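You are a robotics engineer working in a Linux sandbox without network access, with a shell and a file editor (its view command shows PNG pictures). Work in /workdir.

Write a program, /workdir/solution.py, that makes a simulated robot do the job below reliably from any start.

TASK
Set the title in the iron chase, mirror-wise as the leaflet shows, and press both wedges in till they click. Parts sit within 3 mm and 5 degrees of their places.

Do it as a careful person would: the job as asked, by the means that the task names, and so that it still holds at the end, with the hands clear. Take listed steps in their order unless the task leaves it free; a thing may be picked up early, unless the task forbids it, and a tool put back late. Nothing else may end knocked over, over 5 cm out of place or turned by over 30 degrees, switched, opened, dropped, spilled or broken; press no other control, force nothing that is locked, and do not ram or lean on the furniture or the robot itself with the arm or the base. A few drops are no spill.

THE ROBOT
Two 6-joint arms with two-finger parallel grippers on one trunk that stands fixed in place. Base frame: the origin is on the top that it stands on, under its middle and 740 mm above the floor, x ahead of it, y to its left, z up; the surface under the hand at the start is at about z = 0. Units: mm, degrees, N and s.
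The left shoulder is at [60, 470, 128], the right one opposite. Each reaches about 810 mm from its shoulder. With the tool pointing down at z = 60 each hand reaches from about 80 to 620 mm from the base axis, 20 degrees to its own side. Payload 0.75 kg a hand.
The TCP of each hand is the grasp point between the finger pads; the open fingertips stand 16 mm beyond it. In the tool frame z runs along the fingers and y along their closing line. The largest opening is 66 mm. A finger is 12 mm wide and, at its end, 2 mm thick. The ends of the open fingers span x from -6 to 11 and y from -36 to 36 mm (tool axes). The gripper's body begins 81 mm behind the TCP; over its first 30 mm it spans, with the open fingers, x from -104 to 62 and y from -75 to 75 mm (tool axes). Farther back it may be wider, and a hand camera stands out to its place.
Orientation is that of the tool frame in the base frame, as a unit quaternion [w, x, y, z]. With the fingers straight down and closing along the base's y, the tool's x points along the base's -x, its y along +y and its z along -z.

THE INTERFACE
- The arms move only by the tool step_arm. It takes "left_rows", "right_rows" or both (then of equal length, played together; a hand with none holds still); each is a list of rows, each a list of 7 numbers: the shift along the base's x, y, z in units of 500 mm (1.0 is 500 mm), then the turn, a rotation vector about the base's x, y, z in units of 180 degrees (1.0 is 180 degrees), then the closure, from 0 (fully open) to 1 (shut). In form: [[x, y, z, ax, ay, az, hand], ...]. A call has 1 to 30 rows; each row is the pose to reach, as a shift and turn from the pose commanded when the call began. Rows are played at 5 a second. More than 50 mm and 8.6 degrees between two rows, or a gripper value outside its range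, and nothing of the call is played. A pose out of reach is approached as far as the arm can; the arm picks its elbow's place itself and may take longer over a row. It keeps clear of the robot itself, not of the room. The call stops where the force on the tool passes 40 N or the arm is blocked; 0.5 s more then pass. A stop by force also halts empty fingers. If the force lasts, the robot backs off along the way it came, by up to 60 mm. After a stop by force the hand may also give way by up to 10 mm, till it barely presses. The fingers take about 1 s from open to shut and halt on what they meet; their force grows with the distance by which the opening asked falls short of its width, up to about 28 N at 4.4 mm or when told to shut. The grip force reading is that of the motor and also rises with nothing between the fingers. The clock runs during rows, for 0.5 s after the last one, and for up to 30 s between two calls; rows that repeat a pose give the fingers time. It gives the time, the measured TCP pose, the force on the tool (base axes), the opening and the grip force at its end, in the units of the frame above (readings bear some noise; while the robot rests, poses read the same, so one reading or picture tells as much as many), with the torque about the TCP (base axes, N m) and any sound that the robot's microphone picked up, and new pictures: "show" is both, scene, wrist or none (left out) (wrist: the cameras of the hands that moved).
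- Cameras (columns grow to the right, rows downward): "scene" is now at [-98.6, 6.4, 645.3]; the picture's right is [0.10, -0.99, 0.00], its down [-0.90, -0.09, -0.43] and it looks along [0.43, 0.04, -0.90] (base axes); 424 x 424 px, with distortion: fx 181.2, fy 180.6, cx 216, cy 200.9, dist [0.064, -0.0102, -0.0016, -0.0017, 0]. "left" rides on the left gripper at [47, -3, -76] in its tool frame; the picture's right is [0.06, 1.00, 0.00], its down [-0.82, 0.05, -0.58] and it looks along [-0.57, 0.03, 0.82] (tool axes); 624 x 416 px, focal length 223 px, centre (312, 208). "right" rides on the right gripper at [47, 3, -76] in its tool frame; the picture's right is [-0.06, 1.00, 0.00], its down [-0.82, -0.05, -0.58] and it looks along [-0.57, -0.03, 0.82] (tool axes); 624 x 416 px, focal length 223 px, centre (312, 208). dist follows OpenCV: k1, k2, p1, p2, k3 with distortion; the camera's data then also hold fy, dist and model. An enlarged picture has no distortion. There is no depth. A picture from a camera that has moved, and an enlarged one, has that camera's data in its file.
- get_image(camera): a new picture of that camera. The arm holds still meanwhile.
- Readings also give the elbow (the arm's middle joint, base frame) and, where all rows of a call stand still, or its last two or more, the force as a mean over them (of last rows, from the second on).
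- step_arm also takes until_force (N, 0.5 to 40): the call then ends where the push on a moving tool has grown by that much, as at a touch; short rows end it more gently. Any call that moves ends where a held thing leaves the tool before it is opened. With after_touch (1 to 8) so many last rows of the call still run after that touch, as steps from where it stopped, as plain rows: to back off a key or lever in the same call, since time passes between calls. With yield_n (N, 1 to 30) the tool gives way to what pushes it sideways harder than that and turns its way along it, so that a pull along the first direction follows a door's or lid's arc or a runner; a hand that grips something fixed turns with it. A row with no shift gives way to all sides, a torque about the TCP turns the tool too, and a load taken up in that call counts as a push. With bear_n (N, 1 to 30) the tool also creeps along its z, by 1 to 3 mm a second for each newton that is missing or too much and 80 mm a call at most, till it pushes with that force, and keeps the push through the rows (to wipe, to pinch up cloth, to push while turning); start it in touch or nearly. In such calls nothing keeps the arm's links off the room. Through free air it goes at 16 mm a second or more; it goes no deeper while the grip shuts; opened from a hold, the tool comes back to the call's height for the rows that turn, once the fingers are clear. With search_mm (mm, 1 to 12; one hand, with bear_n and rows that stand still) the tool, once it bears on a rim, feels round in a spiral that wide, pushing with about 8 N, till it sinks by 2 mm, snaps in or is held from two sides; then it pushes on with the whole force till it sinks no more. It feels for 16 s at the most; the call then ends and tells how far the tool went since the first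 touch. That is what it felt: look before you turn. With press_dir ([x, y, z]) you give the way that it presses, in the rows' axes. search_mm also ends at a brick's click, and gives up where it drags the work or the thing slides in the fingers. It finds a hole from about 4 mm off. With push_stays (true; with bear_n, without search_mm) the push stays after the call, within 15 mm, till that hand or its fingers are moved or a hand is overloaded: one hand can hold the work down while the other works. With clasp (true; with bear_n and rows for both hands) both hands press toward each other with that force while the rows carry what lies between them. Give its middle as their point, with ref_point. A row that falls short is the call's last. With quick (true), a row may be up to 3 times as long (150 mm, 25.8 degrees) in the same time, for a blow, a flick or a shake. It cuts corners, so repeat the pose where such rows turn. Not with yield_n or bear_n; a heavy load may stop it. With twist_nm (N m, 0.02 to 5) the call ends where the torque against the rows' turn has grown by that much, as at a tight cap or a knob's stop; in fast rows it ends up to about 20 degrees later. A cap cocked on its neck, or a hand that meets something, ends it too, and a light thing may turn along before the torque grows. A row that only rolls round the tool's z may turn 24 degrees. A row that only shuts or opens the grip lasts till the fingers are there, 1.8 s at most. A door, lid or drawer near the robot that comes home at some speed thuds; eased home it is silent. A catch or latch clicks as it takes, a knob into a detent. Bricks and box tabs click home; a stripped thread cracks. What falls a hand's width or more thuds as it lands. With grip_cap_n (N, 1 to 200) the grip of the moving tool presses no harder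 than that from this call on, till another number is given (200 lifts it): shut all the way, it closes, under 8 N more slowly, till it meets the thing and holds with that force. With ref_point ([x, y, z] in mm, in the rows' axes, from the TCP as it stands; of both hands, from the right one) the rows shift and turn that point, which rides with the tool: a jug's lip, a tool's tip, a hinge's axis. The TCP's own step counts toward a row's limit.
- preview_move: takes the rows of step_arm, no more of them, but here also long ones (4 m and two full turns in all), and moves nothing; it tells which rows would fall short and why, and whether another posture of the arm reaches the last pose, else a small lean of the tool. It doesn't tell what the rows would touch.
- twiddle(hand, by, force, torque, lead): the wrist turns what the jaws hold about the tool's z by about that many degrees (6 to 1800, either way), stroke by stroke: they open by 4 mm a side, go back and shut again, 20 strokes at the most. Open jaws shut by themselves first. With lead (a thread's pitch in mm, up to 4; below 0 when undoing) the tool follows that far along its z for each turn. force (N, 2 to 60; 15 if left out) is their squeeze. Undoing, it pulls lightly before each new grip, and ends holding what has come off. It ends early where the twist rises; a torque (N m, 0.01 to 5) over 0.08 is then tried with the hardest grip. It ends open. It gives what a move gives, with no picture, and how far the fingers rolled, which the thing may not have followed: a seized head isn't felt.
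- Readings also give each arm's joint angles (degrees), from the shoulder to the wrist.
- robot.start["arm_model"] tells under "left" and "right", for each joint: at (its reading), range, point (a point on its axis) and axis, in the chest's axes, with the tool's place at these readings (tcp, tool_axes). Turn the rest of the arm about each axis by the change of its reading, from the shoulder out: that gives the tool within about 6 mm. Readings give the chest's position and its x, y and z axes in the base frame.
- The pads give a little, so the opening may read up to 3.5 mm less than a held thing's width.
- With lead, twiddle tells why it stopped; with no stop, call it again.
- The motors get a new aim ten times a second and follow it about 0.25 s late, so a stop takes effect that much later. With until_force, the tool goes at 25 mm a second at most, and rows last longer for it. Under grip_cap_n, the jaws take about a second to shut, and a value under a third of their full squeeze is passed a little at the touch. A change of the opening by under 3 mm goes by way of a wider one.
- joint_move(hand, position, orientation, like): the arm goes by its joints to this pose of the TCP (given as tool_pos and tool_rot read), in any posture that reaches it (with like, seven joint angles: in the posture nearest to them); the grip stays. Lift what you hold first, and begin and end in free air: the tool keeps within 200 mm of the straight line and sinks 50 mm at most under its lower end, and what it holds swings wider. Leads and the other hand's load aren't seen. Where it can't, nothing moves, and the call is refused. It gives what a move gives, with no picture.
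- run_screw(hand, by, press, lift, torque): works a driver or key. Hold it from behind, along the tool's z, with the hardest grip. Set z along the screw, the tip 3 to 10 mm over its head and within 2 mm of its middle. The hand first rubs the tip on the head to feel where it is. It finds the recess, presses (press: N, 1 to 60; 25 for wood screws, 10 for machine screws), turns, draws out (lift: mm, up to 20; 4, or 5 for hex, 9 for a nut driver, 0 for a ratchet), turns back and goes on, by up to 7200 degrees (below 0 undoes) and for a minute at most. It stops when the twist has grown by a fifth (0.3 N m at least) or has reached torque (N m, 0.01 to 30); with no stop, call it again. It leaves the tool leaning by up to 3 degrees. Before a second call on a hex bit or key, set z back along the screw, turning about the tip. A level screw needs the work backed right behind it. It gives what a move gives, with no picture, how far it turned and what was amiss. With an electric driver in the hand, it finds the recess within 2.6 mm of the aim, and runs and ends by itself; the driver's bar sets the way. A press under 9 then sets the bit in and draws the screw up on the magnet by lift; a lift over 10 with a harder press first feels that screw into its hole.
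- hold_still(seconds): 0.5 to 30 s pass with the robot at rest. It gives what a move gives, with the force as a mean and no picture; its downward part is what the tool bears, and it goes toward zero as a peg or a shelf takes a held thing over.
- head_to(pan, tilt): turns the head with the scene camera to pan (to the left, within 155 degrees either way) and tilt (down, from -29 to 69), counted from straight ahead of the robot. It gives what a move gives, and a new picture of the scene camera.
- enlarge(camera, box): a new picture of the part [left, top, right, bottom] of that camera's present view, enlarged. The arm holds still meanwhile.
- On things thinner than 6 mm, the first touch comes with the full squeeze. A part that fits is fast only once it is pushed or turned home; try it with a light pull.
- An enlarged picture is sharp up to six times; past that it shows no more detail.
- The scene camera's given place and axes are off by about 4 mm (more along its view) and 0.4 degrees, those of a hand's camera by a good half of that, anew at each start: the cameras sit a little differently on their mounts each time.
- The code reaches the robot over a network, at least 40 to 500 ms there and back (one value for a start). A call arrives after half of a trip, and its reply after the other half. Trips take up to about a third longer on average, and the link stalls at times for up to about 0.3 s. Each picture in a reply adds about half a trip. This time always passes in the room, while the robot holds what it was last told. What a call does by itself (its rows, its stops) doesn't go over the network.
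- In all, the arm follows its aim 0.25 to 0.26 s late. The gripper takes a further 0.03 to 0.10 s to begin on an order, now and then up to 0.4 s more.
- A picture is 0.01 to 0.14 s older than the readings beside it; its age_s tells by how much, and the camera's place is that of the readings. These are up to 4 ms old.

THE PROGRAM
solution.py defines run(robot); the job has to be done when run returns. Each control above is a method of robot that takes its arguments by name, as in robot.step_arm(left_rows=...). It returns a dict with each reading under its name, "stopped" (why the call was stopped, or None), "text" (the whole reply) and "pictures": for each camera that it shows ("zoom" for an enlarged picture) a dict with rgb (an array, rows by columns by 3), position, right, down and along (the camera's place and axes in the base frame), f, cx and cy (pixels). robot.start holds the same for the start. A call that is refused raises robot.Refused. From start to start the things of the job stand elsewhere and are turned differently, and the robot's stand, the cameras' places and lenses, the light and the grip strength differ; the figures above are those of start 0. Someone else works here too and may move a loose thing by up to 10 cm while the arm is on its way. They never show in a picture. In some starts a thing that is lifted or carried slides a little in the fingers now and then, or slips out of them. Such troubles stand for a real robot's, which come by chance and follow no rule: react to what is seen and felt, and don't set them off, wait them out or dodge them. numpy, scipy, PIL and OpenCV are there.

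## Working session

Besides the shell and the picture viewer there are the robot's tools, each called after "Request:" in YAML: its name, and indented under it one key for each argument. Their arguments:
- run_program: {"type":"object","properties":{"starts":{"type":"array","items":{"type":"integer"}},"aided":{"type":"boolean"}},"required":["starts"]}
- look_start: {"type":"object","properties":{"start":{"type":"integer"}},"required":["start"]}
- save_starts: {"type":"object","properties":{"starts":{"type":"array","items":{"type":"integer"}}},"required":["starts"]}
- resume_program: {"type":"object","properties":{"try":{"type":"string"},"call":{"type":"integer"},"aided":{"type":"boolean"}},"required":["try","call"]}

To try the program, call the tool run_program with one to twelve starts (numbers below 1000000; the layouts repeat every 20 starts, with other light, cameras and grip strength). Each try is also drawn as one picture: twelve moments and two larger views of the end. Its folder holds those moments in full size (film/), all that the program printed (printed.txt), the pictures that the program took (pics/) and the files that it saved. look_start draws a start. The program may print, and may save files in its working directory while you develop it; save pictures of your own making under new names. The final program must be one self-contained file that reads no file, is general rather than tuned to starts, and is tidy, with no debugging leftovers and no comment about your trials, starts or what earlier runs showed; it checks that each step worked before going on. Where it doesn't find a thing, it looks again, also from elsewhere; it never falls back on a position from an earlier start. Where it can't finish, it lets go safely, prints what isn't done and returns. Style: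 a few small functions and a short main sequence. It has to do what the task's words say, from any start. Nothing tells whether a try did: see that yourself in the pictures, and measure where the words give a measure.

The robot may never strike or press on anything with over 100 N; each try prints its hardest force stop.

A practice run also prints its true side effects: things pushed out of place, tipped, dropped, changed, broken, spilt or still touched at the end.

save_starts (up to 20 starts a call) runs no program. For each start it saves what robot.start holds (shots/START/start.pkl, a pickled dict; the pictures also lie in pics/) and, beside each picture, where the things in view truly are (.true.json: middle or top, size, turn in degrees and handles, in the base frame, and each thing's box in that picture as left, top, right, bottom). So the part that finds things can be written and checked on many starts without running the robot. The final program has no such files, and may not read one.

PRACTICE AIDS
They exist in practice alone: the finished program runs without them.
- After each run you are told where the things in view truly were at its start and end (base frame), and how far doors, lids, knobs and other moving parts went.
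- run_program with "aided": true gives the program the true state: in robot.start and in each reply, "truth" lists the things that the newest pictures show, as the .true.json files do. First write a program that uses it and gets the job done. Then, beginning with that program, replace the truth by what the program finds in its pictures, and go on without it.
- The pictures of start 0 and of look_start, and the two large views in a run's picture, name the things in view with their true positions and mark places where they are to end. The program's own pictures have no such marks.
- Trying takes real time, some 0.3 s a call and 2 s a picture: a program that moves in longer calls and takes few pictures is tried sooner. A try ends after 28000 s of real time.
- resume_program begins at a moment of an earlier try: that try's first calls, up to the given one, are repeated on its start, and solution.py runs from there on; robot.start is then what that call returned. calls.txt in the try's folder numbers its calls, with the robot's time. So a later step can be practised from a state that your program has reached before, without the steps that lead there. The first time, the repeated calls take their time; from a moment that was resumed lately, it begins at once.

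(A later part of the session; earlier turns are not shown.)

```bash
cd /workdir; ls; wc -l src/*.py; cat src/p1_base.py src/p2_edges.py
```

```text
__pycache__
build.sh
dev
pics
runs
shots
solution.py
src
src_023
src_027
start0
  148 src/p1_base.py
  252 src/p2_edges.py
  264 src/p3_find.py
  204 src/p4_arm.py
  244 src/p5_plan.py
  270 src/p6_job.py
 1382 total
"""Set the title in the iron chase, mirror-wise, and press both wedges home.

The scene camera finds the parts, the chase and what stands in the way. Every grasp and every
insertion is then steered by the hand camera, which measures part and chase against the hand.
Poses are 4 x 4 matrices; units are mm, degrees, N.
"""
import re
from collections import Counter, namedtuple
from contextlib import suppress
from functools import cache, partial
from itertools import islice, product

import cv2
import numpy as np
from numpy.lib.stride_tricks import sliding_window_view
from scipy.ndimage import center_of_mass, gaussian_filter1d, grey_opening, maximum_filter, minimum_filter
from scipy.spatial import ConvexHull
from scipy.spatial.transform import Rotation

# ---------------------------------------------------------------------------------------------
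# The job. The chase's frame lies under its middle: x toward the red marks, y toward the wide
# channel. A part's frame is the middle of its body, with the chase's axes once it is set.

CHASE = np.array([176.0, 110.0, 18.0])
FLOOR, CHAMFER_FOOT, CHANNEL_END = 8.0, 16.2, 72.4
TITLE_ROW, ORNAMENT_ROW = 24.0, -28.25
CHANNELS = {TITLE_ROW: 15.7, ORNAMENT_ROW: 11.65}           # middle: half width
MARK_X = (76.2, 84.2)

Kind = namedtuple("Kind", "name size bevel colour turns")   # bevel: round its foot; turns: yaws that look alike
M = Kind("letter M", (29, 30, 20), 0.5, "yellow", (0,))
U = Kind("letter U", (25, 30, 20), 0.5, "yellow", (0,))
B = Kind("letter B", (23, 30, 20), 0.5, "yellow", (0,))
L = Kind("letter L", (21, 30, 20), 0.5, "yellow", (0,))
A = Kind("letter A", (27, 30, 20), 0.5, "yellow", (0,))
ROSETTE = Kind("rosette", (22, 22, 20), 0.5, "yellow", (0, 90, 180, 270))
SPACER = Kind("spacer", (52, 22, 20), 2, "wood", (0, 180))
RED = Kind("red wedge", (16, 30, 22), 3.3, "red", (0, 180))
ORANGE = Kind("orange wedge", (16, 22, 22), 3.3, "orange", (0, 180))
WEDGES = (RED, ORANGE)

Part = namedtuple("Part", "kind pose")
Step = namedtuple("Step", "kind x y")
# In the leaflet's order. A row's first part keeps off the end wall; the next one pushes it there.
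STEPS = (Step(M, -54.2, TITLE_ROW), Step(U, -30.2, TITLE_ROW), Step(B, -5.9, TITLE_ROW),
         Step(L, 16.4, TITLE_ROW), Step(A, 40.7, TITLE_ROW), Step(RED, 63.8, TITLE_ROW),
         Step(SPACER, -42.6, ORNAMENT_ROW), Step(ROSETTE, -8.7, ORNAMENT_ROW),
         Step(SPACER, 28.4, ORNAMENT_ROW), Step(ORANGE, 63.8, ORNAMENT_ROW))


def arc(x, y, rx, ry, first, last):
    return [(x + rx * np.cos(a), y + ry * np.sin(a)) for a in np.radians(np.linspace(first, last, 12))]


STROKE, RELIEF = 3.7, 3.0                                   # a glyph's width and height
GLYPHS = {                                                  # strokes on a type's face, mirrored
    M: [[(-9.5, -10), (-9.5, 10), (0, -4), (9.5, 10), (9.5, -10)]],
    U: [[(-7.1, 10.3)] + arc(0, -3.5, 7.1, 7, 180, 360) + [(7.1, 10.3)]],
    B: [[(6, 0.7), (6, 10.3)] + arc(0, 5.5, 4.8, 4.8, 90, 270) + [(6, 0.7), (6, -10.3)]
        + arc(-0.5, -4.8, 5.6, 5.5, 270, 90)],
    L: [[(5, 10.3), (5, -10.4), (-5.5, -10.4)]],
    A: [[(-8.2, -10.3), (0, 10), (8.2, -10.3)], [(-5, -3.7), (5, -3.7)]],
    ROSETTE: [arc(0, 0, 4.5, 4.5, 0, 360)]
    + [[(5 * np.cos(a), 5 * np.sin(a)), (7.3 * np.cos(a), 7.3 * np.sin(a))] for a in np.arange(8) * np.pi / 4],
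}


class Trouble(Exception):
    """A step did not work out; the job goes on from a fresh look."""


# ---------------------------------------------------------------------------------------------
# Poses

X, Y, Z = np.eye(3)
DOWN = np.diag([-1.0, 1, -1])                               # the fingers point down, closing along y
inv = np.linalg.inv


def unit(v):
    return v / np.maximum(np.linalg.norm(v, axis=-1, keepdims=True), 1e-9)


def pose(position=(0, 0, 0), rotation=np.eye(3)):
    T = np.eye(4)
    T[:3, :3], T[:3, 3] = rotation, position
    return T


def turn(rotvec):
    return Rotation.from_rotvec(rotvec, degrees=True).as_matrix()


def rotvec_of(rotation):
    return Rotation.from_matrix(rotation[:3, :3]).as_rotvec(degrees=True)


def flat(x, y, z=0.0, yaw=0.0):
    return pose((x, y, z), turn(Z * yaw))


def yaw_of(T):
    return np.degrees(np.arctan2(T[1, 0] - T[0, 1], T[0, 0] + T[1, 1]))


def tilt_of(T):
    return np.degrees(np.arccos(np.clip(T[2, 2], -1, 1)))


def wrap(angle):
    return (angle + 180) % 360 - 180


def moved(T, points):
    return points @ T[:3, :3].T + T[:3, 3]


def shifted(T, shift):
    return pose(shift) @ T


def nudged(T, twist):
    """T, turned about its own origin by twist[3:] and shifted by twist[:3], in the outer axes."""
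    return pose(T[:3, 3] + twist[:3], turn(twist[3:]) @ T[:3, :3])


def gap(T, goal):
    """The twist that takes T to goal."""
    return np.r_[goal[:3, 3] - T[:3, 3], rotvec_of(goal[:3, :3] @ T[:3, :3].T)]


def line(start, goal, shift=25.0, angle=5.5, spin=0.0):
    """Poses in even steps from start to goal, which spin by that much about z on the way."""
    twist = gap(nudged(start, np.r_[0, 0, 0, 0, 0, spin]), goal)
    count = int(max(np.linalg.norm(twist[:3]) / shift, np.linalg.norm(twist[3:] + Z * spin) / angle)) + 1
    return [nudged(nudged(start, np.r_[0, 0, 0, 0, 0, share * spin]), share * twist)
            for share in np.arange(1, count + 1) / count]


def lying(kind, x, y, yaw, tip):
    """The pose of a part that lies on the bench, tipped from upright by a rotation vector."""
    return pose((x, y, np.abs(turn(tip)[2]) @ kind.size / 2), turn(Z * yaw) @ turn(tip))


def corners(size):
    return np.array([(x, y, z) for x in (-1, 1) for y in (-1, 1) for z in (-1, 1)]) * np.array(size) / 2


# ---------------------------------------------------------------------------------------------
# Pictures, and fitting a known shape to the edges in them

LIGHT, REDNESS, YELLOWNESS = np.eye(3)                      # the three tones of a pixel
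WARMTH = REDNESS + 0.4 * YELLOWNESS
GREYNESS = 1.5 * (REDNESS - YELLOWNESS)


def tones(rgb):
    """Log brightness and log colour ratios, counted from those of the green mat."""
    rgb = rgb.astype(np.float32) + 10
    r, g, b = np.log(rgb).transpose(2, 0, 1)
    tone = np.dstack([np.log(rgb.mean(2)), r - g, g - b])
    lit = tone[::3, ::3].reshape(-1, 3)
    lit = lit[lit[:, 0] >= np.percentile(lit[:, 0], 90) - 0.9]
    mat = np.median(lit[lit[:, 1] <= np.percentile(lit[:, 1], 20)], 0)
    return tone - np.median(lit[np.abs(lit[:, 1] - mat[1]) <= 0.05], 0)


def camera_pose(picture):
    axes = np.column_stack([picture["right"], picture["down"], picture["along"]])
    return pose(picture["position"], Rotation.from_matrix(axes).as_matrix())


def pixels(picture, camera, points):
    seen = moved(inv(camera), points)
    return seen[..., :2] / np.maximum(seen[..., 2:], 1) * picture["f"] + (picture["cx"], picture["cy"])


def finger_outlines(opening):
    """Each finger's outline as the hand's camera sees it, in the tool's frame: down its inner edge,
    across its tip, up its outer edge and round its carrier."""
    outline = np.array([(-12.5, 2.2, -24), (-1.2, -0.4, 15), (8.5, -0.4, 15), (8.5, 1.1, 15), (17.2, 15.8, -24),
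                        (18, 120, -24), (-20, 120, -50), (-20, 3.9, -50)])
    return [(outline + Y * opening / 2) * (1, side, 1) for side in (-1, 1)]


class View:
    """A picture without distortion. tool and opening tell where a hand camera's fingers are."""

    def __init__(self, tone, lens, camera, tool=None, opening=0.0):
        self.tone, self.lens, self.camera, self.tool, self.opening = tone, lens, camera, tool, opening
        hidden = np.pad(np.zeros(np.subtract(tone.shape[:2], 2), np.uint8), 1, constant_values=1)
        if tool is not None:
            cv2.fillPoly(hidden, [np.int32(self.project(moved(tool, finger))) for finger in finger_outlines(opening)], 1)
        self.hidden = cv2.dilate(hidden, np.ones((7, 7))) > 0

    @property
    def eye(self):
        return self.camera[:3, 3]

    def project(self, points):
        return pixels(self.lens, self.camera, points) - 0.5

    def at(self, uv):
        uv = uv.astype(np.float32)
        return cv2.remap(self.tone, uv[..., 0], uv[..., 1], cv2.INTER_LINEAR, borderMode=cv2.BORDER_REPLICATE)

    def plan(self, frame, xs, ys):
        """The tones on a grid in a frame's x-y plane; rows go with xs, columns with ys."""
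        grid = np.stack(np.meshgrid(xs, ys, [0.0], indexing="ij"), -1)[:, :, 0]
        return self.at(self.project(moved(frame, grid)))

    def sees(self, points, boxes=()):
        """Which points lie in the picture, and behind neither a finger nor a (pose, size) box."""
        u, v = np.int32(self.project(points).clip(0, np.subtract(self.hidden.shape[::-1], 1))).T
        free = ~self.hidden[v, u]
        for T, size in boxes:
            eye = moved(inv(T), self.eye)
            ray = moved(inv(T), points) - eye + 1e-9
            planes = (np.array([-1, 1])[:, None, None] * (np.array(size) / 2 + (1, 1, RELIEF)) - eye) / ray
            enters, leaves = planes.min(0).max(1), planes.max(0).min(1)
            free &= (enters > leaves) | (enters > 1)
        return free


def edge(a, b, high, tone, pitch):
    """Points from a to b on an edge where the tone rises in the direction high."""
    a, b = np.array(a, float), np.array(b, float)
    count = max(4, round(np.linalg.norm(b - a) / pitch))
    points = a + (b - a) * ((np.arange(count) + 1) / (count + 1))[:, None]
    return np.hstack([points, np.tile(np.r_[unit(b - a), high, tone], (count, 1))])


def sides(x, y, half_x, half_y):
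    """A rectangle's sides as (one end, other end, outward direction)."""
    middle = np.array([x, y, 0.0])
    for out, far, along in ((X, half_x, Y * half_y), (Y, half_y, X * half_x)):
        for sign in (-1, 1):
            yield middle + sign * out * far - along, middle + sign * out * far + along, sign * out


def chase_edges(eye):
    """The chase's edges that show from eye: its outline, the dark channel walls, the red marks."""
    top, edges = Z * CHASE[2], []
    for a, b, out in sides(0, 0, *CHASE[:2] / 2):
        if (eye - a) @ out > 0.06 * eye[2]:
            inset = top - 0.3 * out - 0.3 * Z
            edges += [edge(a + inset, b + inset, -out, LIGHT + GREYNESS, 3), edge(a, b, 0 * out, LIGHT, 4)]
        else:
            inset = top - 0.1 * out - 0.4 * Z
            edges.append(edge(a + inset, b + inset, -out, GREYNESS, 3))
    for row, half in CHANNELS.items():
        for a, b, out in sides(0, row, CHANNEL_END, half):
            slant, pitch = (a - eye) @ out / eye[2], 4 if out[1] else 2
            if slant > 0.08 or out[0] and slant > -0.6:
                edges.append(edge(a + Z * CHAMFER_FOOT, b + Z * CHAMFER_FOOT, out, LIGHT, pitch))
            if slant > 0.08:
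                edges.append(edge(a + Z * FLOOR, b + Z * FLOOR, -out, LIGHT, 1.5 * pitch))
        for a, b, out in sides(np.mean(MARK_X), row, np.ptp(MARK_X) / 2, 8):
            edges.append(edge(a + top, b + top, -out, 0.5 * REDNESS, 2))
    return np.vstack(edges)


@cache
def body(kind):
    """A part's corners, and its edges as (one end, other end, one face's plane, other face's plane)."""
    top = np.array(kind.size) / 2 - 0.1
    rings = (top, top * (1, 1, -1) + Z * kind.bevel, top * (1, 1, -1) - (X + Y) * kind.bevel)
    hull = ConvexHull([ring * (x, y, 1) for ring in rings for x, y in product((-1, 1), repeat=2)])
    edges = [(*hull.points[np.delete(hull.simplices[i], k)], *hull.equations[[i, j]])
             for (i, k), j in np.ndenumerate(hull.neighbors) if j < i and not np.allclose(*hull.equations[[i, j]])]
    return hull.points, [(a, b, one, other) for a, b, one, other in edges if np.linalg.norm(b - a) > 4]


def part_edges(kind, eye):
    """A part's edges that show from eye: its outline and its creases. A type's face is dark."""
    outline = 0.5 * REDNESS + 0.7 * YELLOWNESS if kind in GLYPHS else REDNESS + 0.2 * LIGHT
    edges = []
    for a, b, *faces in body(kind)[1]:
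        shown = sorted((face[:3] for face in faces if face @ (*eye, 1) > 0), key=lambda normal: normal[2])
        on_top = min(a[2], b[2]) > 0
        if len(shown) == 1:
            edges.append(edge(a, b, -a - b, outline + 0.3 * (kind is SPACER and on_top) * LIGHT, 1.2))
        elif shown and kind not in GLYPHS:
            edges.append(edge(a, b, np.zeros(3), LIGHT, 1.2))
        elif shown and on_top:
            inset = 0.2 * Z - 0.5 * shown[0]
            edges.append(edge(a + inset, b + inset, shown[0], LIGHT + 0.5 * YELLOWNESS, 1.2))
    return np.vstack(edges)


def finger_edges(opening, eye):
    """The edges of the dark fingers near their tips."""
    return np.vstack([edge(finger[k], finger[k + 1], high * np.sign(finger[0, 1]) * Y + (k == 3) * X, LIGHT, 1)
                      for finger in finger_outlines(opening) for k, high in ((0, -1), (1, -1), (3, 1))])


def edge_profiles(view, edges, T, freedom, boxes):
    """For the visible edge points: how each moves across its edge (pixels per unit of freedom),
    the offsets (pixels) searched across it, how strong a fitting edge is at each offset, along
    which axis its edge runs (-1 for a crease, which may be too faint to see), and pixels to the mm."""
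    edges = edges(moved(inv(T), view.eye))
    edges = edges[view.sees(moved(T, edges[:, :3]), boxes)]
    if len(edges) < 15:
        return None
    points = moved(T, edges[:, :3])
    uv = view.project(points)
    along = unit(view.project(points + 0.1 * edges[:, 3:6] @ T[:3, :3].T) - uv)
    across = along[:, ::-1] * (1, -1)
    rise = np.sign(((view.project(points + 0.01 * edges[:, 6:9] @ T[:3, :3].T) - uv) * across).sum(1))
    motions = freedom[:, None, :3] + np.cross(np.radians(freedom[:, None, 3:]), points - T[:3, 3])
    slope = ((view.project(points + 0.01 * motions) - uv) * across).sum(2).T / 0.01
    reach = np.clip(3.5 * np.linalg.norm(slope, axis=1).max(), 8, 80) // 1
    offsets = np.arange(-reach, reach + 0.1, 0.5)
    line = uv[:, None] + across[:, None] * offsets[:, None]
    tone = sum(view.at(line + k * along[:, None]) for k in (-2, -1, 0, 1, 2)) / 5
    step = 6 * gaussian_filter1d(np.einsum("nsc,nc->ns", tone, edges[:, 9:]), 1.6, order=1, mode="nearest")
    strength = np.where(rise[:, None] == 0, np.abs(step), step * rise[:, None])
    axis = np.where(rise == 0, -1, np.abs(edges[:, 3:6]).argmax(1))
    return slope, offsets, strength, axis, view.lens["f"] / moved(inv(view.camera), points)[:, 2]


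def edge_peaks(offsets, strength):
    """Where the profiles peak (between samples too), and how much each peak counts."""
    before, after = np.roll(strength, 1, 1), np.roll(strength, -1, 1)
    peak = (strength > before) & (strength >= after) & (strength > 0.04)
    peak[:, [0, -1]] = False
    where = offsets + 0.25 * (after - before) / np.maximum(2 * strength - before - after, 1e-6) * peak
    rival = maximum_filter(strength, (1, 13))
    return where, peak * np.tanh(strength / 0.2) * (strength / np.maximum(rival, 1e-6)) ** 2


def best_guess(slope, offsets, worth):
    """The setting of the freedoms that lays most points on edges, by narrowing random trials."""
    rng = np.random.default_rng(0)
    count, n = 1200, slope.shape[1]
    trials = 1.3 * rng.standard_normal((3 * count, n))
    for _ in range(6):
        shifts = trials @ slope.T
        blur = np.clip(0.22 * np.median(shifts.std(0)), 0.7, 6)
        near = np.tanh(gaussian_filter1d(worth, 2 * blur, mode="constant") * 5 * blur)
        index = np.rint(2 * (shifts - offsets[0])).astype(int).clip(0, len(offsets) - 1)
        score = near[np.arange(len(slope)), index].mean(1) - 0.004 * (trials ** 2).sum(1)
        best = trials[np.argsort(-score)[:40]]
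        spread = 0.6 * (best - best.mean(0)).T @ rng.standard_normal((40, count)) / np.sqrt(40)
        trials = best[rng.integers(40, size=count)] + spread.T
    return best[0]


Fit = namedtuple("Fit", "pose used support doubt closeness")


def freedoms(doubts, frame):
    """Twists of these sizes along and about a frame's axes."""
    return (np.diag(doubts).reshape(6, 2, 3) @ frame[:3, :3].T).reshape(6, 6)


def fit_from(view, edges, start, freedom, boxes, used):
    """One run of fit_edges, which begins with that much of each freedom used."""
    n = len(freedom)
    room = np.eye(n)
    for stage in range(4):
        profiles = edge_profiles(view, edges, nudged(start, used @ freedom), room @ freedom, boxes)
        if profiles is None:
            return Fit(start, 0 * used, 0.0, np.full(3, 99.0), 0.0)
        slope, offsets, strength, axis, scale = profiles
        where, worth = edge_peaks(offsets, strength)
        change = best_guess(slope, offsets, worth) if stage < 2 else np.zeros(n)
        rows = np.arange(len(slope))
        for width in ((3, 2, 1.5), (2, 1.5, 1), (1.5, 1, 1), (1, 0.8, 0.8))[stage]:
            miss = where - (slope @ change)[:, None]
            weight = worth / (1 + (miss / width) ** 2) ** 2
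            pick = weight.argmax(1)
            miss, weight = miss[rows, pick], weight[rows, pick]
            normal = slope.T @ (slope * weight[:, None]) / (2 * width) ** 2 + room @ room.T
            pull = slope.T @ (weight * miss) / (2 * width) ** 2 - room @ (used + change @ room)
            change = change + np.linalg.solve(normal, pull)
        used = used + change @ room
        spread = room.T @ inv(normal) @ room
        room = np.linalg.cholesky(inv(inv(25 * spread + 0.01 * np.eye(n)) + 4 * np.eye(n))).T
    T = nudged(start, used @ freedom)
    own = freedom[:, :3] @ T[:3, :3]
    on_edge = (np.abs(miss) < np.maximum(1.2 * scale, 2)) & (worth[rows, pick] > 0.25)
    support = min((on_edge[axis == k].sum() + 2) / (np.sum(axis == k) + 2) for k in (0, 1))
    closeness = np.sum((worth[rows, pick] / (1 + (2 * miss / scale) ** 2))[axis >= 0]) / (np.sum(axis >= 0) + 20)
    return Fit(T, used, support, np.sqrt(np.diag(own.T @ spread @ own)), closeness)


def fit_edges(view, edges, start, freedom, boxes=(), retries=10):
    """Fit a shape's pose. freedom lists the twists (one standard deviation each) by which it may
    differ from start. Gives the pose, how much of each freedom it took, the share of the visible
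    edge points that lie on an edge (the lesser of lengthwise and crosswise), and the doubt (mm)
    left in its position. A poor fit is tried anew from other guesses, with more freedom."""
    best = fit_from(view, edges, start, freedom, boxes, np.zeros(len(freedom)))
    for guess in np.random.default_rng(0).standard_normal((retries, len(freedom))) * np.linspace(0, 0.9, retries)[:, None]:
        if best.support < 0.75:
            fit = fit_from(view, edges, start, 2 * freedom, boxes, guess)
            best = fit._replace(used=2 * fit.used) if fit.support > best.support + 0.12 else best
    return best
```

```bash
cd /workdir; cat src/p3_find.py
```

```text
# ---------------------------------------------------------------------------------------------
# Finding things with the scene camera

BENCH_X, BENCH_Y = np.arange(-40.0, 620), np.arange(-420.0, 520)
LEAFLET_SLOPE = 2.45
Found = namedtuple("Found", "kind pose score")


def bench_view(robot):
    """Six enlarged pictures, joined into one that looks straight down at one pixel to the mm."""
    wide = robot.head_to(pan=0, tilt=60)["pictures"]["scene"]
    grid = np.stack(np.meshgrid(BENCH_X, BENCH_Y, [0.0], indexing="ij"), -1)[:, :, 0]
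    tone, weight = 0, 1e-6
    for v in (-0.13, 0.22):
        for u in (-0.52, -0.1, 0.32):
            box = (np.array([u, v, u, v]) + (-0.25, -0.25, 0.25, 0.25)) * wide["f"] + (wide["cx"], wide["cy"]) * 2
            tile = robot.enlarge(camera="scene", box=[round(b) for b in box])["pictures"]["zoom"]
            view = View(tones(tile["rgb"]), tile, camera_pose(tile))
            uv = view.project(grid)
            share = np.minimum(uv, len(view.tone) - 1 - uv).min(-1, keepdims=True).clip(0, 40)
            tone, weight = tone + share * view.at(uv), weight + share
    eye = view.eye
    lens = dict(f=eye[2], cx=eye[1] - BENCH_Y[0] + 0.5, cy=eye[0] - BENCH_X[0] + 0.5)
    return View(np.float32(tone / weight), lens, pose(eye, np.column_stack([Y, X, -Z])))


def warm(tone):
    """1 where the tone is that of brass, wood or a wedge, 0 on the mat."""
    return np.clip((tone @ WARMTH - 0.08) / 0.14, 0, 1).astype(np.float32)


def foreign(tone):
    """1 where the tone is not that of the mat."""
    return np.clip((np.hypot(tone[..., 1], 0.5 * tone[..., 2]) - 0.05) / 0.06, 0, 1).astype(np.float32)


def turned_grid(reach, pitch, yaw):
    """A square grid's points, in the axes of a thing that is turned by yaw."""
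    ticks = np.arange(-reach, reach + 1, pitch)
    return np.stack(np.meshgrid(ticks, ticks, indexing="ij"), -1) @ turn(Z * yaw)[:2, :2]


def contrast(inside, around):
    return (inside / inside.sum() - around / around.sum()).astype(np.float32)


def peak_of(scores):
    return scores.max(), np.array(np.unravel_index(scores.argmax(), scores.shape))


def find_chase(view):
    """The chase's pose: a slab of its size on the mat, with two red marks at one end."""
    xs, ys = np.arange(-100.0, 640, 3), np.arange(-440.0, 520, 3)
    tone = view.plan(pose(Z * CHASE[2]), xs, ys)
    slab, red = foreign(tone), np.clip((tone[..., 1] - 0.5 * tone[..., 2] - 0.3) / 0.4, 0, 1)
    best = (-1, None)
    for yaw in range(0, 360, 4):
        local = turned_grid(120, 3, yaw)
        beyond = (np.abs(local) - CHASE[:2] / 2).max(-1)
        off_mark = np.min([(np.abs(local - (np.mean(MARK_X), row)) - (4, 8)).max(-1) for row in CHANNELS], 0)
        scores = cv2.matchTemplate(slab, contrast(beyond < 0, (beyond > 6) & (beyond < 18)), cv2.TM_CCORR)
        scores += 0.5 * cv2.matchTemplate(red, contrast(off_mark < 1, (off_mark > 3) & (off_mark < 6)), cv2.TM_CCORR)
        score, (i, j) = peak_of(scores)
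        if score > best[0]:
            best = (score, flat(xs[i] + 120, ys[j] + 120, 0, yaw))
    fit = fit_edges(view, chase_edges, best[1], np.diag([2.5, 2.5, 0.5, 0.1, 0.1, 2]))
    if best[0] < 0.9:
        raise Trouble("the chase is not seen")
    return flat(*fit.pose[:2, 3], 0, yaw_of(fit.pose))


def match_outline(view, warmth, kind, spot):
    """The pose near spot in which a part's silhouette covers most warm pixels and leaves fewest."""
    best = Found(kind, None, -1)
    middle, reach = view.project(spot), max(kind.size) // 2
    patch = cv2.getRectSubPix(warmth, (97 + 2 * reach,) * 2, tuple(middle))
    for yaw in range(0, 180, 5):
        T = flat(*spot, yaw)
        outline = np.float32(view.project(moved(T, corners(kind.size))) - middle + 48)
        inside = cv2.fillConvexPoly(np.zeros((97, 97), np.uint8), np.int32(cv2.convexHull(outline) * 8), 1, shift=3)
        around = cv2.dilate(inside, np.ones((9, 9))) - inside
        score, at = peak_of(cv2.matchTemplate(patch, contrast(inside, around), cv2.TM_CCORR))
        if score > best.score:
            best = Found(kind, shifted(T, np.r_[at - reach, 0] * (1 - spot[2] / view.eye[2])), score)
    return best


@cache
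def face_patterns(kind):
    """A type's face at many yaws: the yaws, which pixels are face, and the glyph's pattern on them."""
    picture = np.zeros((161, 161), np.float32)
    for stroke in GLYPHS[kind]:
        cv2.polylines(picture, [np.int32(np.rint(np.array(stroke) * 4 + 80))], False, 1, round(4 * STROKE))
    picture = cv2.GaussianBlur(picture, (0, 0), 2.5)
    yaws = np.arange(0, 360 // len(kind.turns), 4)
    local = np.float32([turned_grid(20, 1, yaw).reshape(-1, 2) for yaw in yaws])
    face = np.float32((np.abs(local) < np.array(kind.size[:2]) / 2 - 1).all(-1))
    glyph = cv2.remap(picture, local * 4 + 80, None, cv2.INTER_LINEAR) * face
    return yaws, face, unit(glyph - face * (glyph.sum(1) / face.sum(1))[:, None])


def match_glyph(view, kind, spot, reach=10):
    """The pose near spot in which a type's face correlates best with the picture."""
    yaws, face, glyph = face_patterns(kind)
    ticks = np.arange(-20.0 - reach, 21 + reach)
    light = view.plan(pose(spot + Z * (kind.size[2] / 2 + 0.8 * RELIEF)), ticks, ticks)[..., 0]
    patches = sliding_window_view(light, (41, 41)).reshape(-1, 41 * 41)
    spread = patches ** 2 @ face.T - (patches @ face.T) ** 2 / face.sum(1)
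    score, (at, yaw) = peak_of(patches @ glyph.T / np.sqrt(spread.clip(1)))
    shift = np.array(divmod(at, 2 * reach + 1)) - reach
    return Found(kind, flat(*spot + np.r_[shift, 0], yaws[yaw]), score)


def shows_glyph(view, kind, T):
    """Whether the upright part at T has the face of its kind, the right way round."""
    if kind not in GLYPHS:
        return True
    found = match_glyph(view, kind, T[:3, 3], reach=3)
    return found.score > 0.55 and any(abs(wrap(yaw_of(inv(T) @ found.pose) - yaw)) < 20 for yaw in kind.turns)


def is_bare(view, spot, load):
    """Whether the mat shows round a spot, as far as the fingers and their load let it be seen."""
    points = np.array([(x, y, 0) for x, y in product(range(-24, 25, 2), repeat=2) if np.hypot(x, y) < 25]) + spot[:3, 3]
    return np.sum(warm(view.at(view.project(points)[None])[0]) * view.sees(points, [load])) < 15


def colour_of(tone):
    """The colour of a patch of warm pixels."""
    _, redness, yellowness = np.median(tone, 0)
    if redness > 0.5:
        return "red" if redness - 0.5 * yellowness > 0.8 else "orange"
    return "yellow" if yellowness > 0.8 else "wood"


def find_parts(view, chase, wanted):
    """The likeliest parts on the mat outside the chase; wanted counts them by kind."""
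    warmth = warm(view.tone)
    blob = cv2.GaussianBlur(warmth, (0, 0), 7) - cv2.GaussianBlur(foreign(view.tone), (0, 0), 24)
    found = []
    for i, j in np.argwhere((blob > 0.25) & (blob == maximum_filter(blob, 21))):
        spot = np.array([BENCH_X[i], BENCH_Y[j], 0])
        spot += (view.eye - spot) * 11 / view.eye[2]
        near = np.s_[max(i - 7, 0):i + 8, max(j - 7, 0):j + 8]
        if (np.abs(moved(inv(chase), spot)) < CHASE / 2 + 5)[:2].all() or warmth[near].mean() < 0.5:
            continue
        colour = colour_of(view.tone[near][warmth[near] > 0.5])
        for kind in wanted:
            spot[2] = kind.size[2] / 2
            if kind in GLYPHS:
                found.append(match_glyph(view, kind, spot))
            elif kind.colour == colour:
                found.append(match_outline(view, warmth, kind, spot))
    parts = []
    for kind, T, score in sorted(found, key=lambda part: -part.score):
        apart = all(np.linalg.norm(gap(T, other.pose)[:2]) > 17 for other in parts)
        if score > 0.75 and apart and sum(other.kind == kind for other in parts) < wanted[kind]:
            parts.append(Part(kind, T))
    return parts


def slots(step):
    """The poses, in the chase's frame, in which a step's part looks right."""
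    return [flat(step.x, step.y, FLOOR + step.kind.size[2] / 2, yaw) for yaw in step.kind.turns]


def find_set(view, chase, step):
    """A step's part, posed in the chase's frame, if it is seen in its slot."""
    kind, slot = step.kind, slots(step)[0]
    if kind in GLYPHS:
        found = match_glyph(view, kind, (chase @ slot)[:3, 3], reach=9)
        there = inv(chase) @ found.pose
        right = found.score > 0.75 and any((np.abs(gap(there, T)) < (8, 3, 1, 1, 1, 8)).all() for T in slots(step))
        return Part(kind, there) if right else None
    xs, ys = (np.arange(4 - side / 2, side / 2 - 3) for side in kind.size[:2])
    top = view.plan(chase @ shifted(slot, Z * kind.size[2] / 2), xs, ys).reshape(-1, 3)
    return Part(kind, slot) if warm(top).mean() > 0.9 and colour_of(top) == kind.colour else None


def cover(view, boxes, margin):
    """The pixels that (pose, size) boxes take up, with a margin in mm."""
    covered = np.zeros(view.tone.shape[:2], np.uint8)
    for T, size in boxes:
        outline = view.project(moved(T, corners(np.add(size, (2 * margin, 2 * margin, margin)))))
        cv2.fillConvexPoly(covered, np.int32(cv2.convexHull(np.float32(outline))), 1)
    return covered > 0


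def find_strays(view, chase, boxes):
    """Where something with a part's colour lies that no box explains, likeliest place first."""
    marks = [(chase @ pose((np.mean(MARK_X), row, CHASE[2])), (8, 16, 0)) for row in CHANNELS]
    vivid = warm(view.tone) * (view.tone > (0, 0.5, 0.45)).any(-1) * ~cover(view, boxes[1:] + marks, 2)
    blob = cv2.GaussianBlur(vivid, (0, 0), 7) - cv2.GaussianBlur(foreign(view.tone) * ~cover(view, boxes, 3), (0, 0), 24)
    spots = []
    for i, j in sorted(np.argwhere((blob > 0.25) & (blob == maximum_filter(blob, 61))), key=lambda at: -blob[tuple(at)]):
        near = np.s_[max(i - 35, 0):i + 36, max(j - 35, 0):j + 36]
        spot = np.r_[center_of_mass(blob[near] > 0.6 * blob[i, j]), 0] + (BENCH_X[near[0]][0], BENCH_Y[near[1]][0], 0)
        spots.append(spot + (view.eye - spot) * (25 if cover(view, boxes[:1], 0)[i, j] else 11) / view.eye[2])
    return spots


def outline_on_bench(points):
    return np.int32(cv2.convexHull(np.float32(points[:, 1::-1] - (BENCH_Y[0], BENCH_X[0]))))


def standing_heights(view, boxes):
    """How high things may stand on each mm of the bench, the (pose, size) boxes left out.
    Wide things at the back are the wall and the leaflets that lean on it. Any other thing is as
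    high as the mat is hidden behind it, and tall only near its front."""
    hidden = np.uint8((cv2.blur(foreign(view.tone), (5, 5)) > 0.6) & ~cover(view, boxes, 4))
    shadow = View(hidden, view.lens, view.camera)
    above, below = ([shadow.plan(pose(Z * z), BENCH_X, BENCH_Y) for z in levels] for levels in (range(0, 200, 5), range(-45, 0, 5)))
    heights = np.minimum(5.0 * np.minimum.accumulate(above).sum(0), 95 - 55 * np.min(below, 0))
    heights[:, :45] = 95 * (heights[:, :45] > 0)            # what these hide is off the map
    back = cv2.morphologyEx(np.min(above, 0) * (BENCH_X > 250)[:, None], cv2.MORPH_OPEN, np.ones((1, 71)))
    foot = np.where(back.any(0), back.argmax(0), len(back))
    wall = int(np.percentile(foot, 85))
    heights[np.arange(len(back))[:, None] > minimum_filter(foot, 31) - 4] = 0
    flank = maximum_filter(foot, 9) - minimum_filter(foot, 9) > 7
    foot = grey_opening(np.where(flank, wall, foot), 45)
    heights = heights.clip(min=LEAFLET_SLOPE * (np.arange(len(back))[:, None] - minimum_filter(foot, 21) + 2))
    heights[wall:] = 400
    return heights


# ---------------------------------------------------------------------------------------------
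# How a fallen part lies, from several views of the hand's camera

def face_fit(view, kind, T):
    """How well the faces that show suit a part at T: a type's top is patterned, all else is plain."""
    half, eye, score = np.array(kind.size) / 2, moved(inv(T), view.eye), 0
    grid = np.array(list(product(np.linspace(-0.75, 0.75, 11), repeat=2)))
    plane = np.insert(grid, 2, 1, 1)
    for k, sign in product(range(3), (-1, 1)):
        light = view.at(view.project(moved(T, np.insert(grid, k, sign, 1) * half))[None])[0, :, 0]
        rough = min(np.std(light - plane @ np.linalg.lstsq(plane, light)[0]), 0.25)
        facing = np.clip(2 * sign * unit(eye - sign * half)[k], 0, 1)
        score += facing * (3 * (rough - 0.15) if kind in GLYPHS and (k, sign) == (2, 1) else 0.04 - rough)
    return score


def guesses(kind, spot, on_chase):
    """(head start, pose, freedom) for the ways that a part may lie: on a face, or anyhow on the chase."""
    for axis, tip, yaw in product((X, Y), (0, 45, 90, 135, 180), range(0, 360, 30)):
        T = lying(kind, *spot[:2], yaw, tip * axis)
        if tip % 180 == 0 and (axis is Y or yaw >= 180) or tip == 180 and kind not in GLYPHS:
            continue
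        if tip % 90 == 0:
            yield 0.05 + 0.03 * (tip == 0), T, np.diag([5, 5, 1, 0.7, 0.7, 10])
        if on_chase:
            yield 0, shifted(T, Z * (25 - T[2, 3])), np.diag([5, 5, 4, 10, 10, 10])


def fit_fallen(views, kind, trials, boxes):
    """The best of some guesses at a part's pose, each fitted to one view after the other, and its score."""
    for view in views:
        fitted = []
        for score, T, freedom in trials:
            fit = fit_edges(view, partial(part_edges, kind), T, freedom, boxes, retries=0)
            fitted.append((score + (fit.closeness + face_fit(view, kind, fit.pose)) / len(views), fit.pose, freedom))
        trials = sorted(fitted, key=lambda trial: -trial[0])[:36]
    return Found(kind, trials[0][1], trials[0][0])
```

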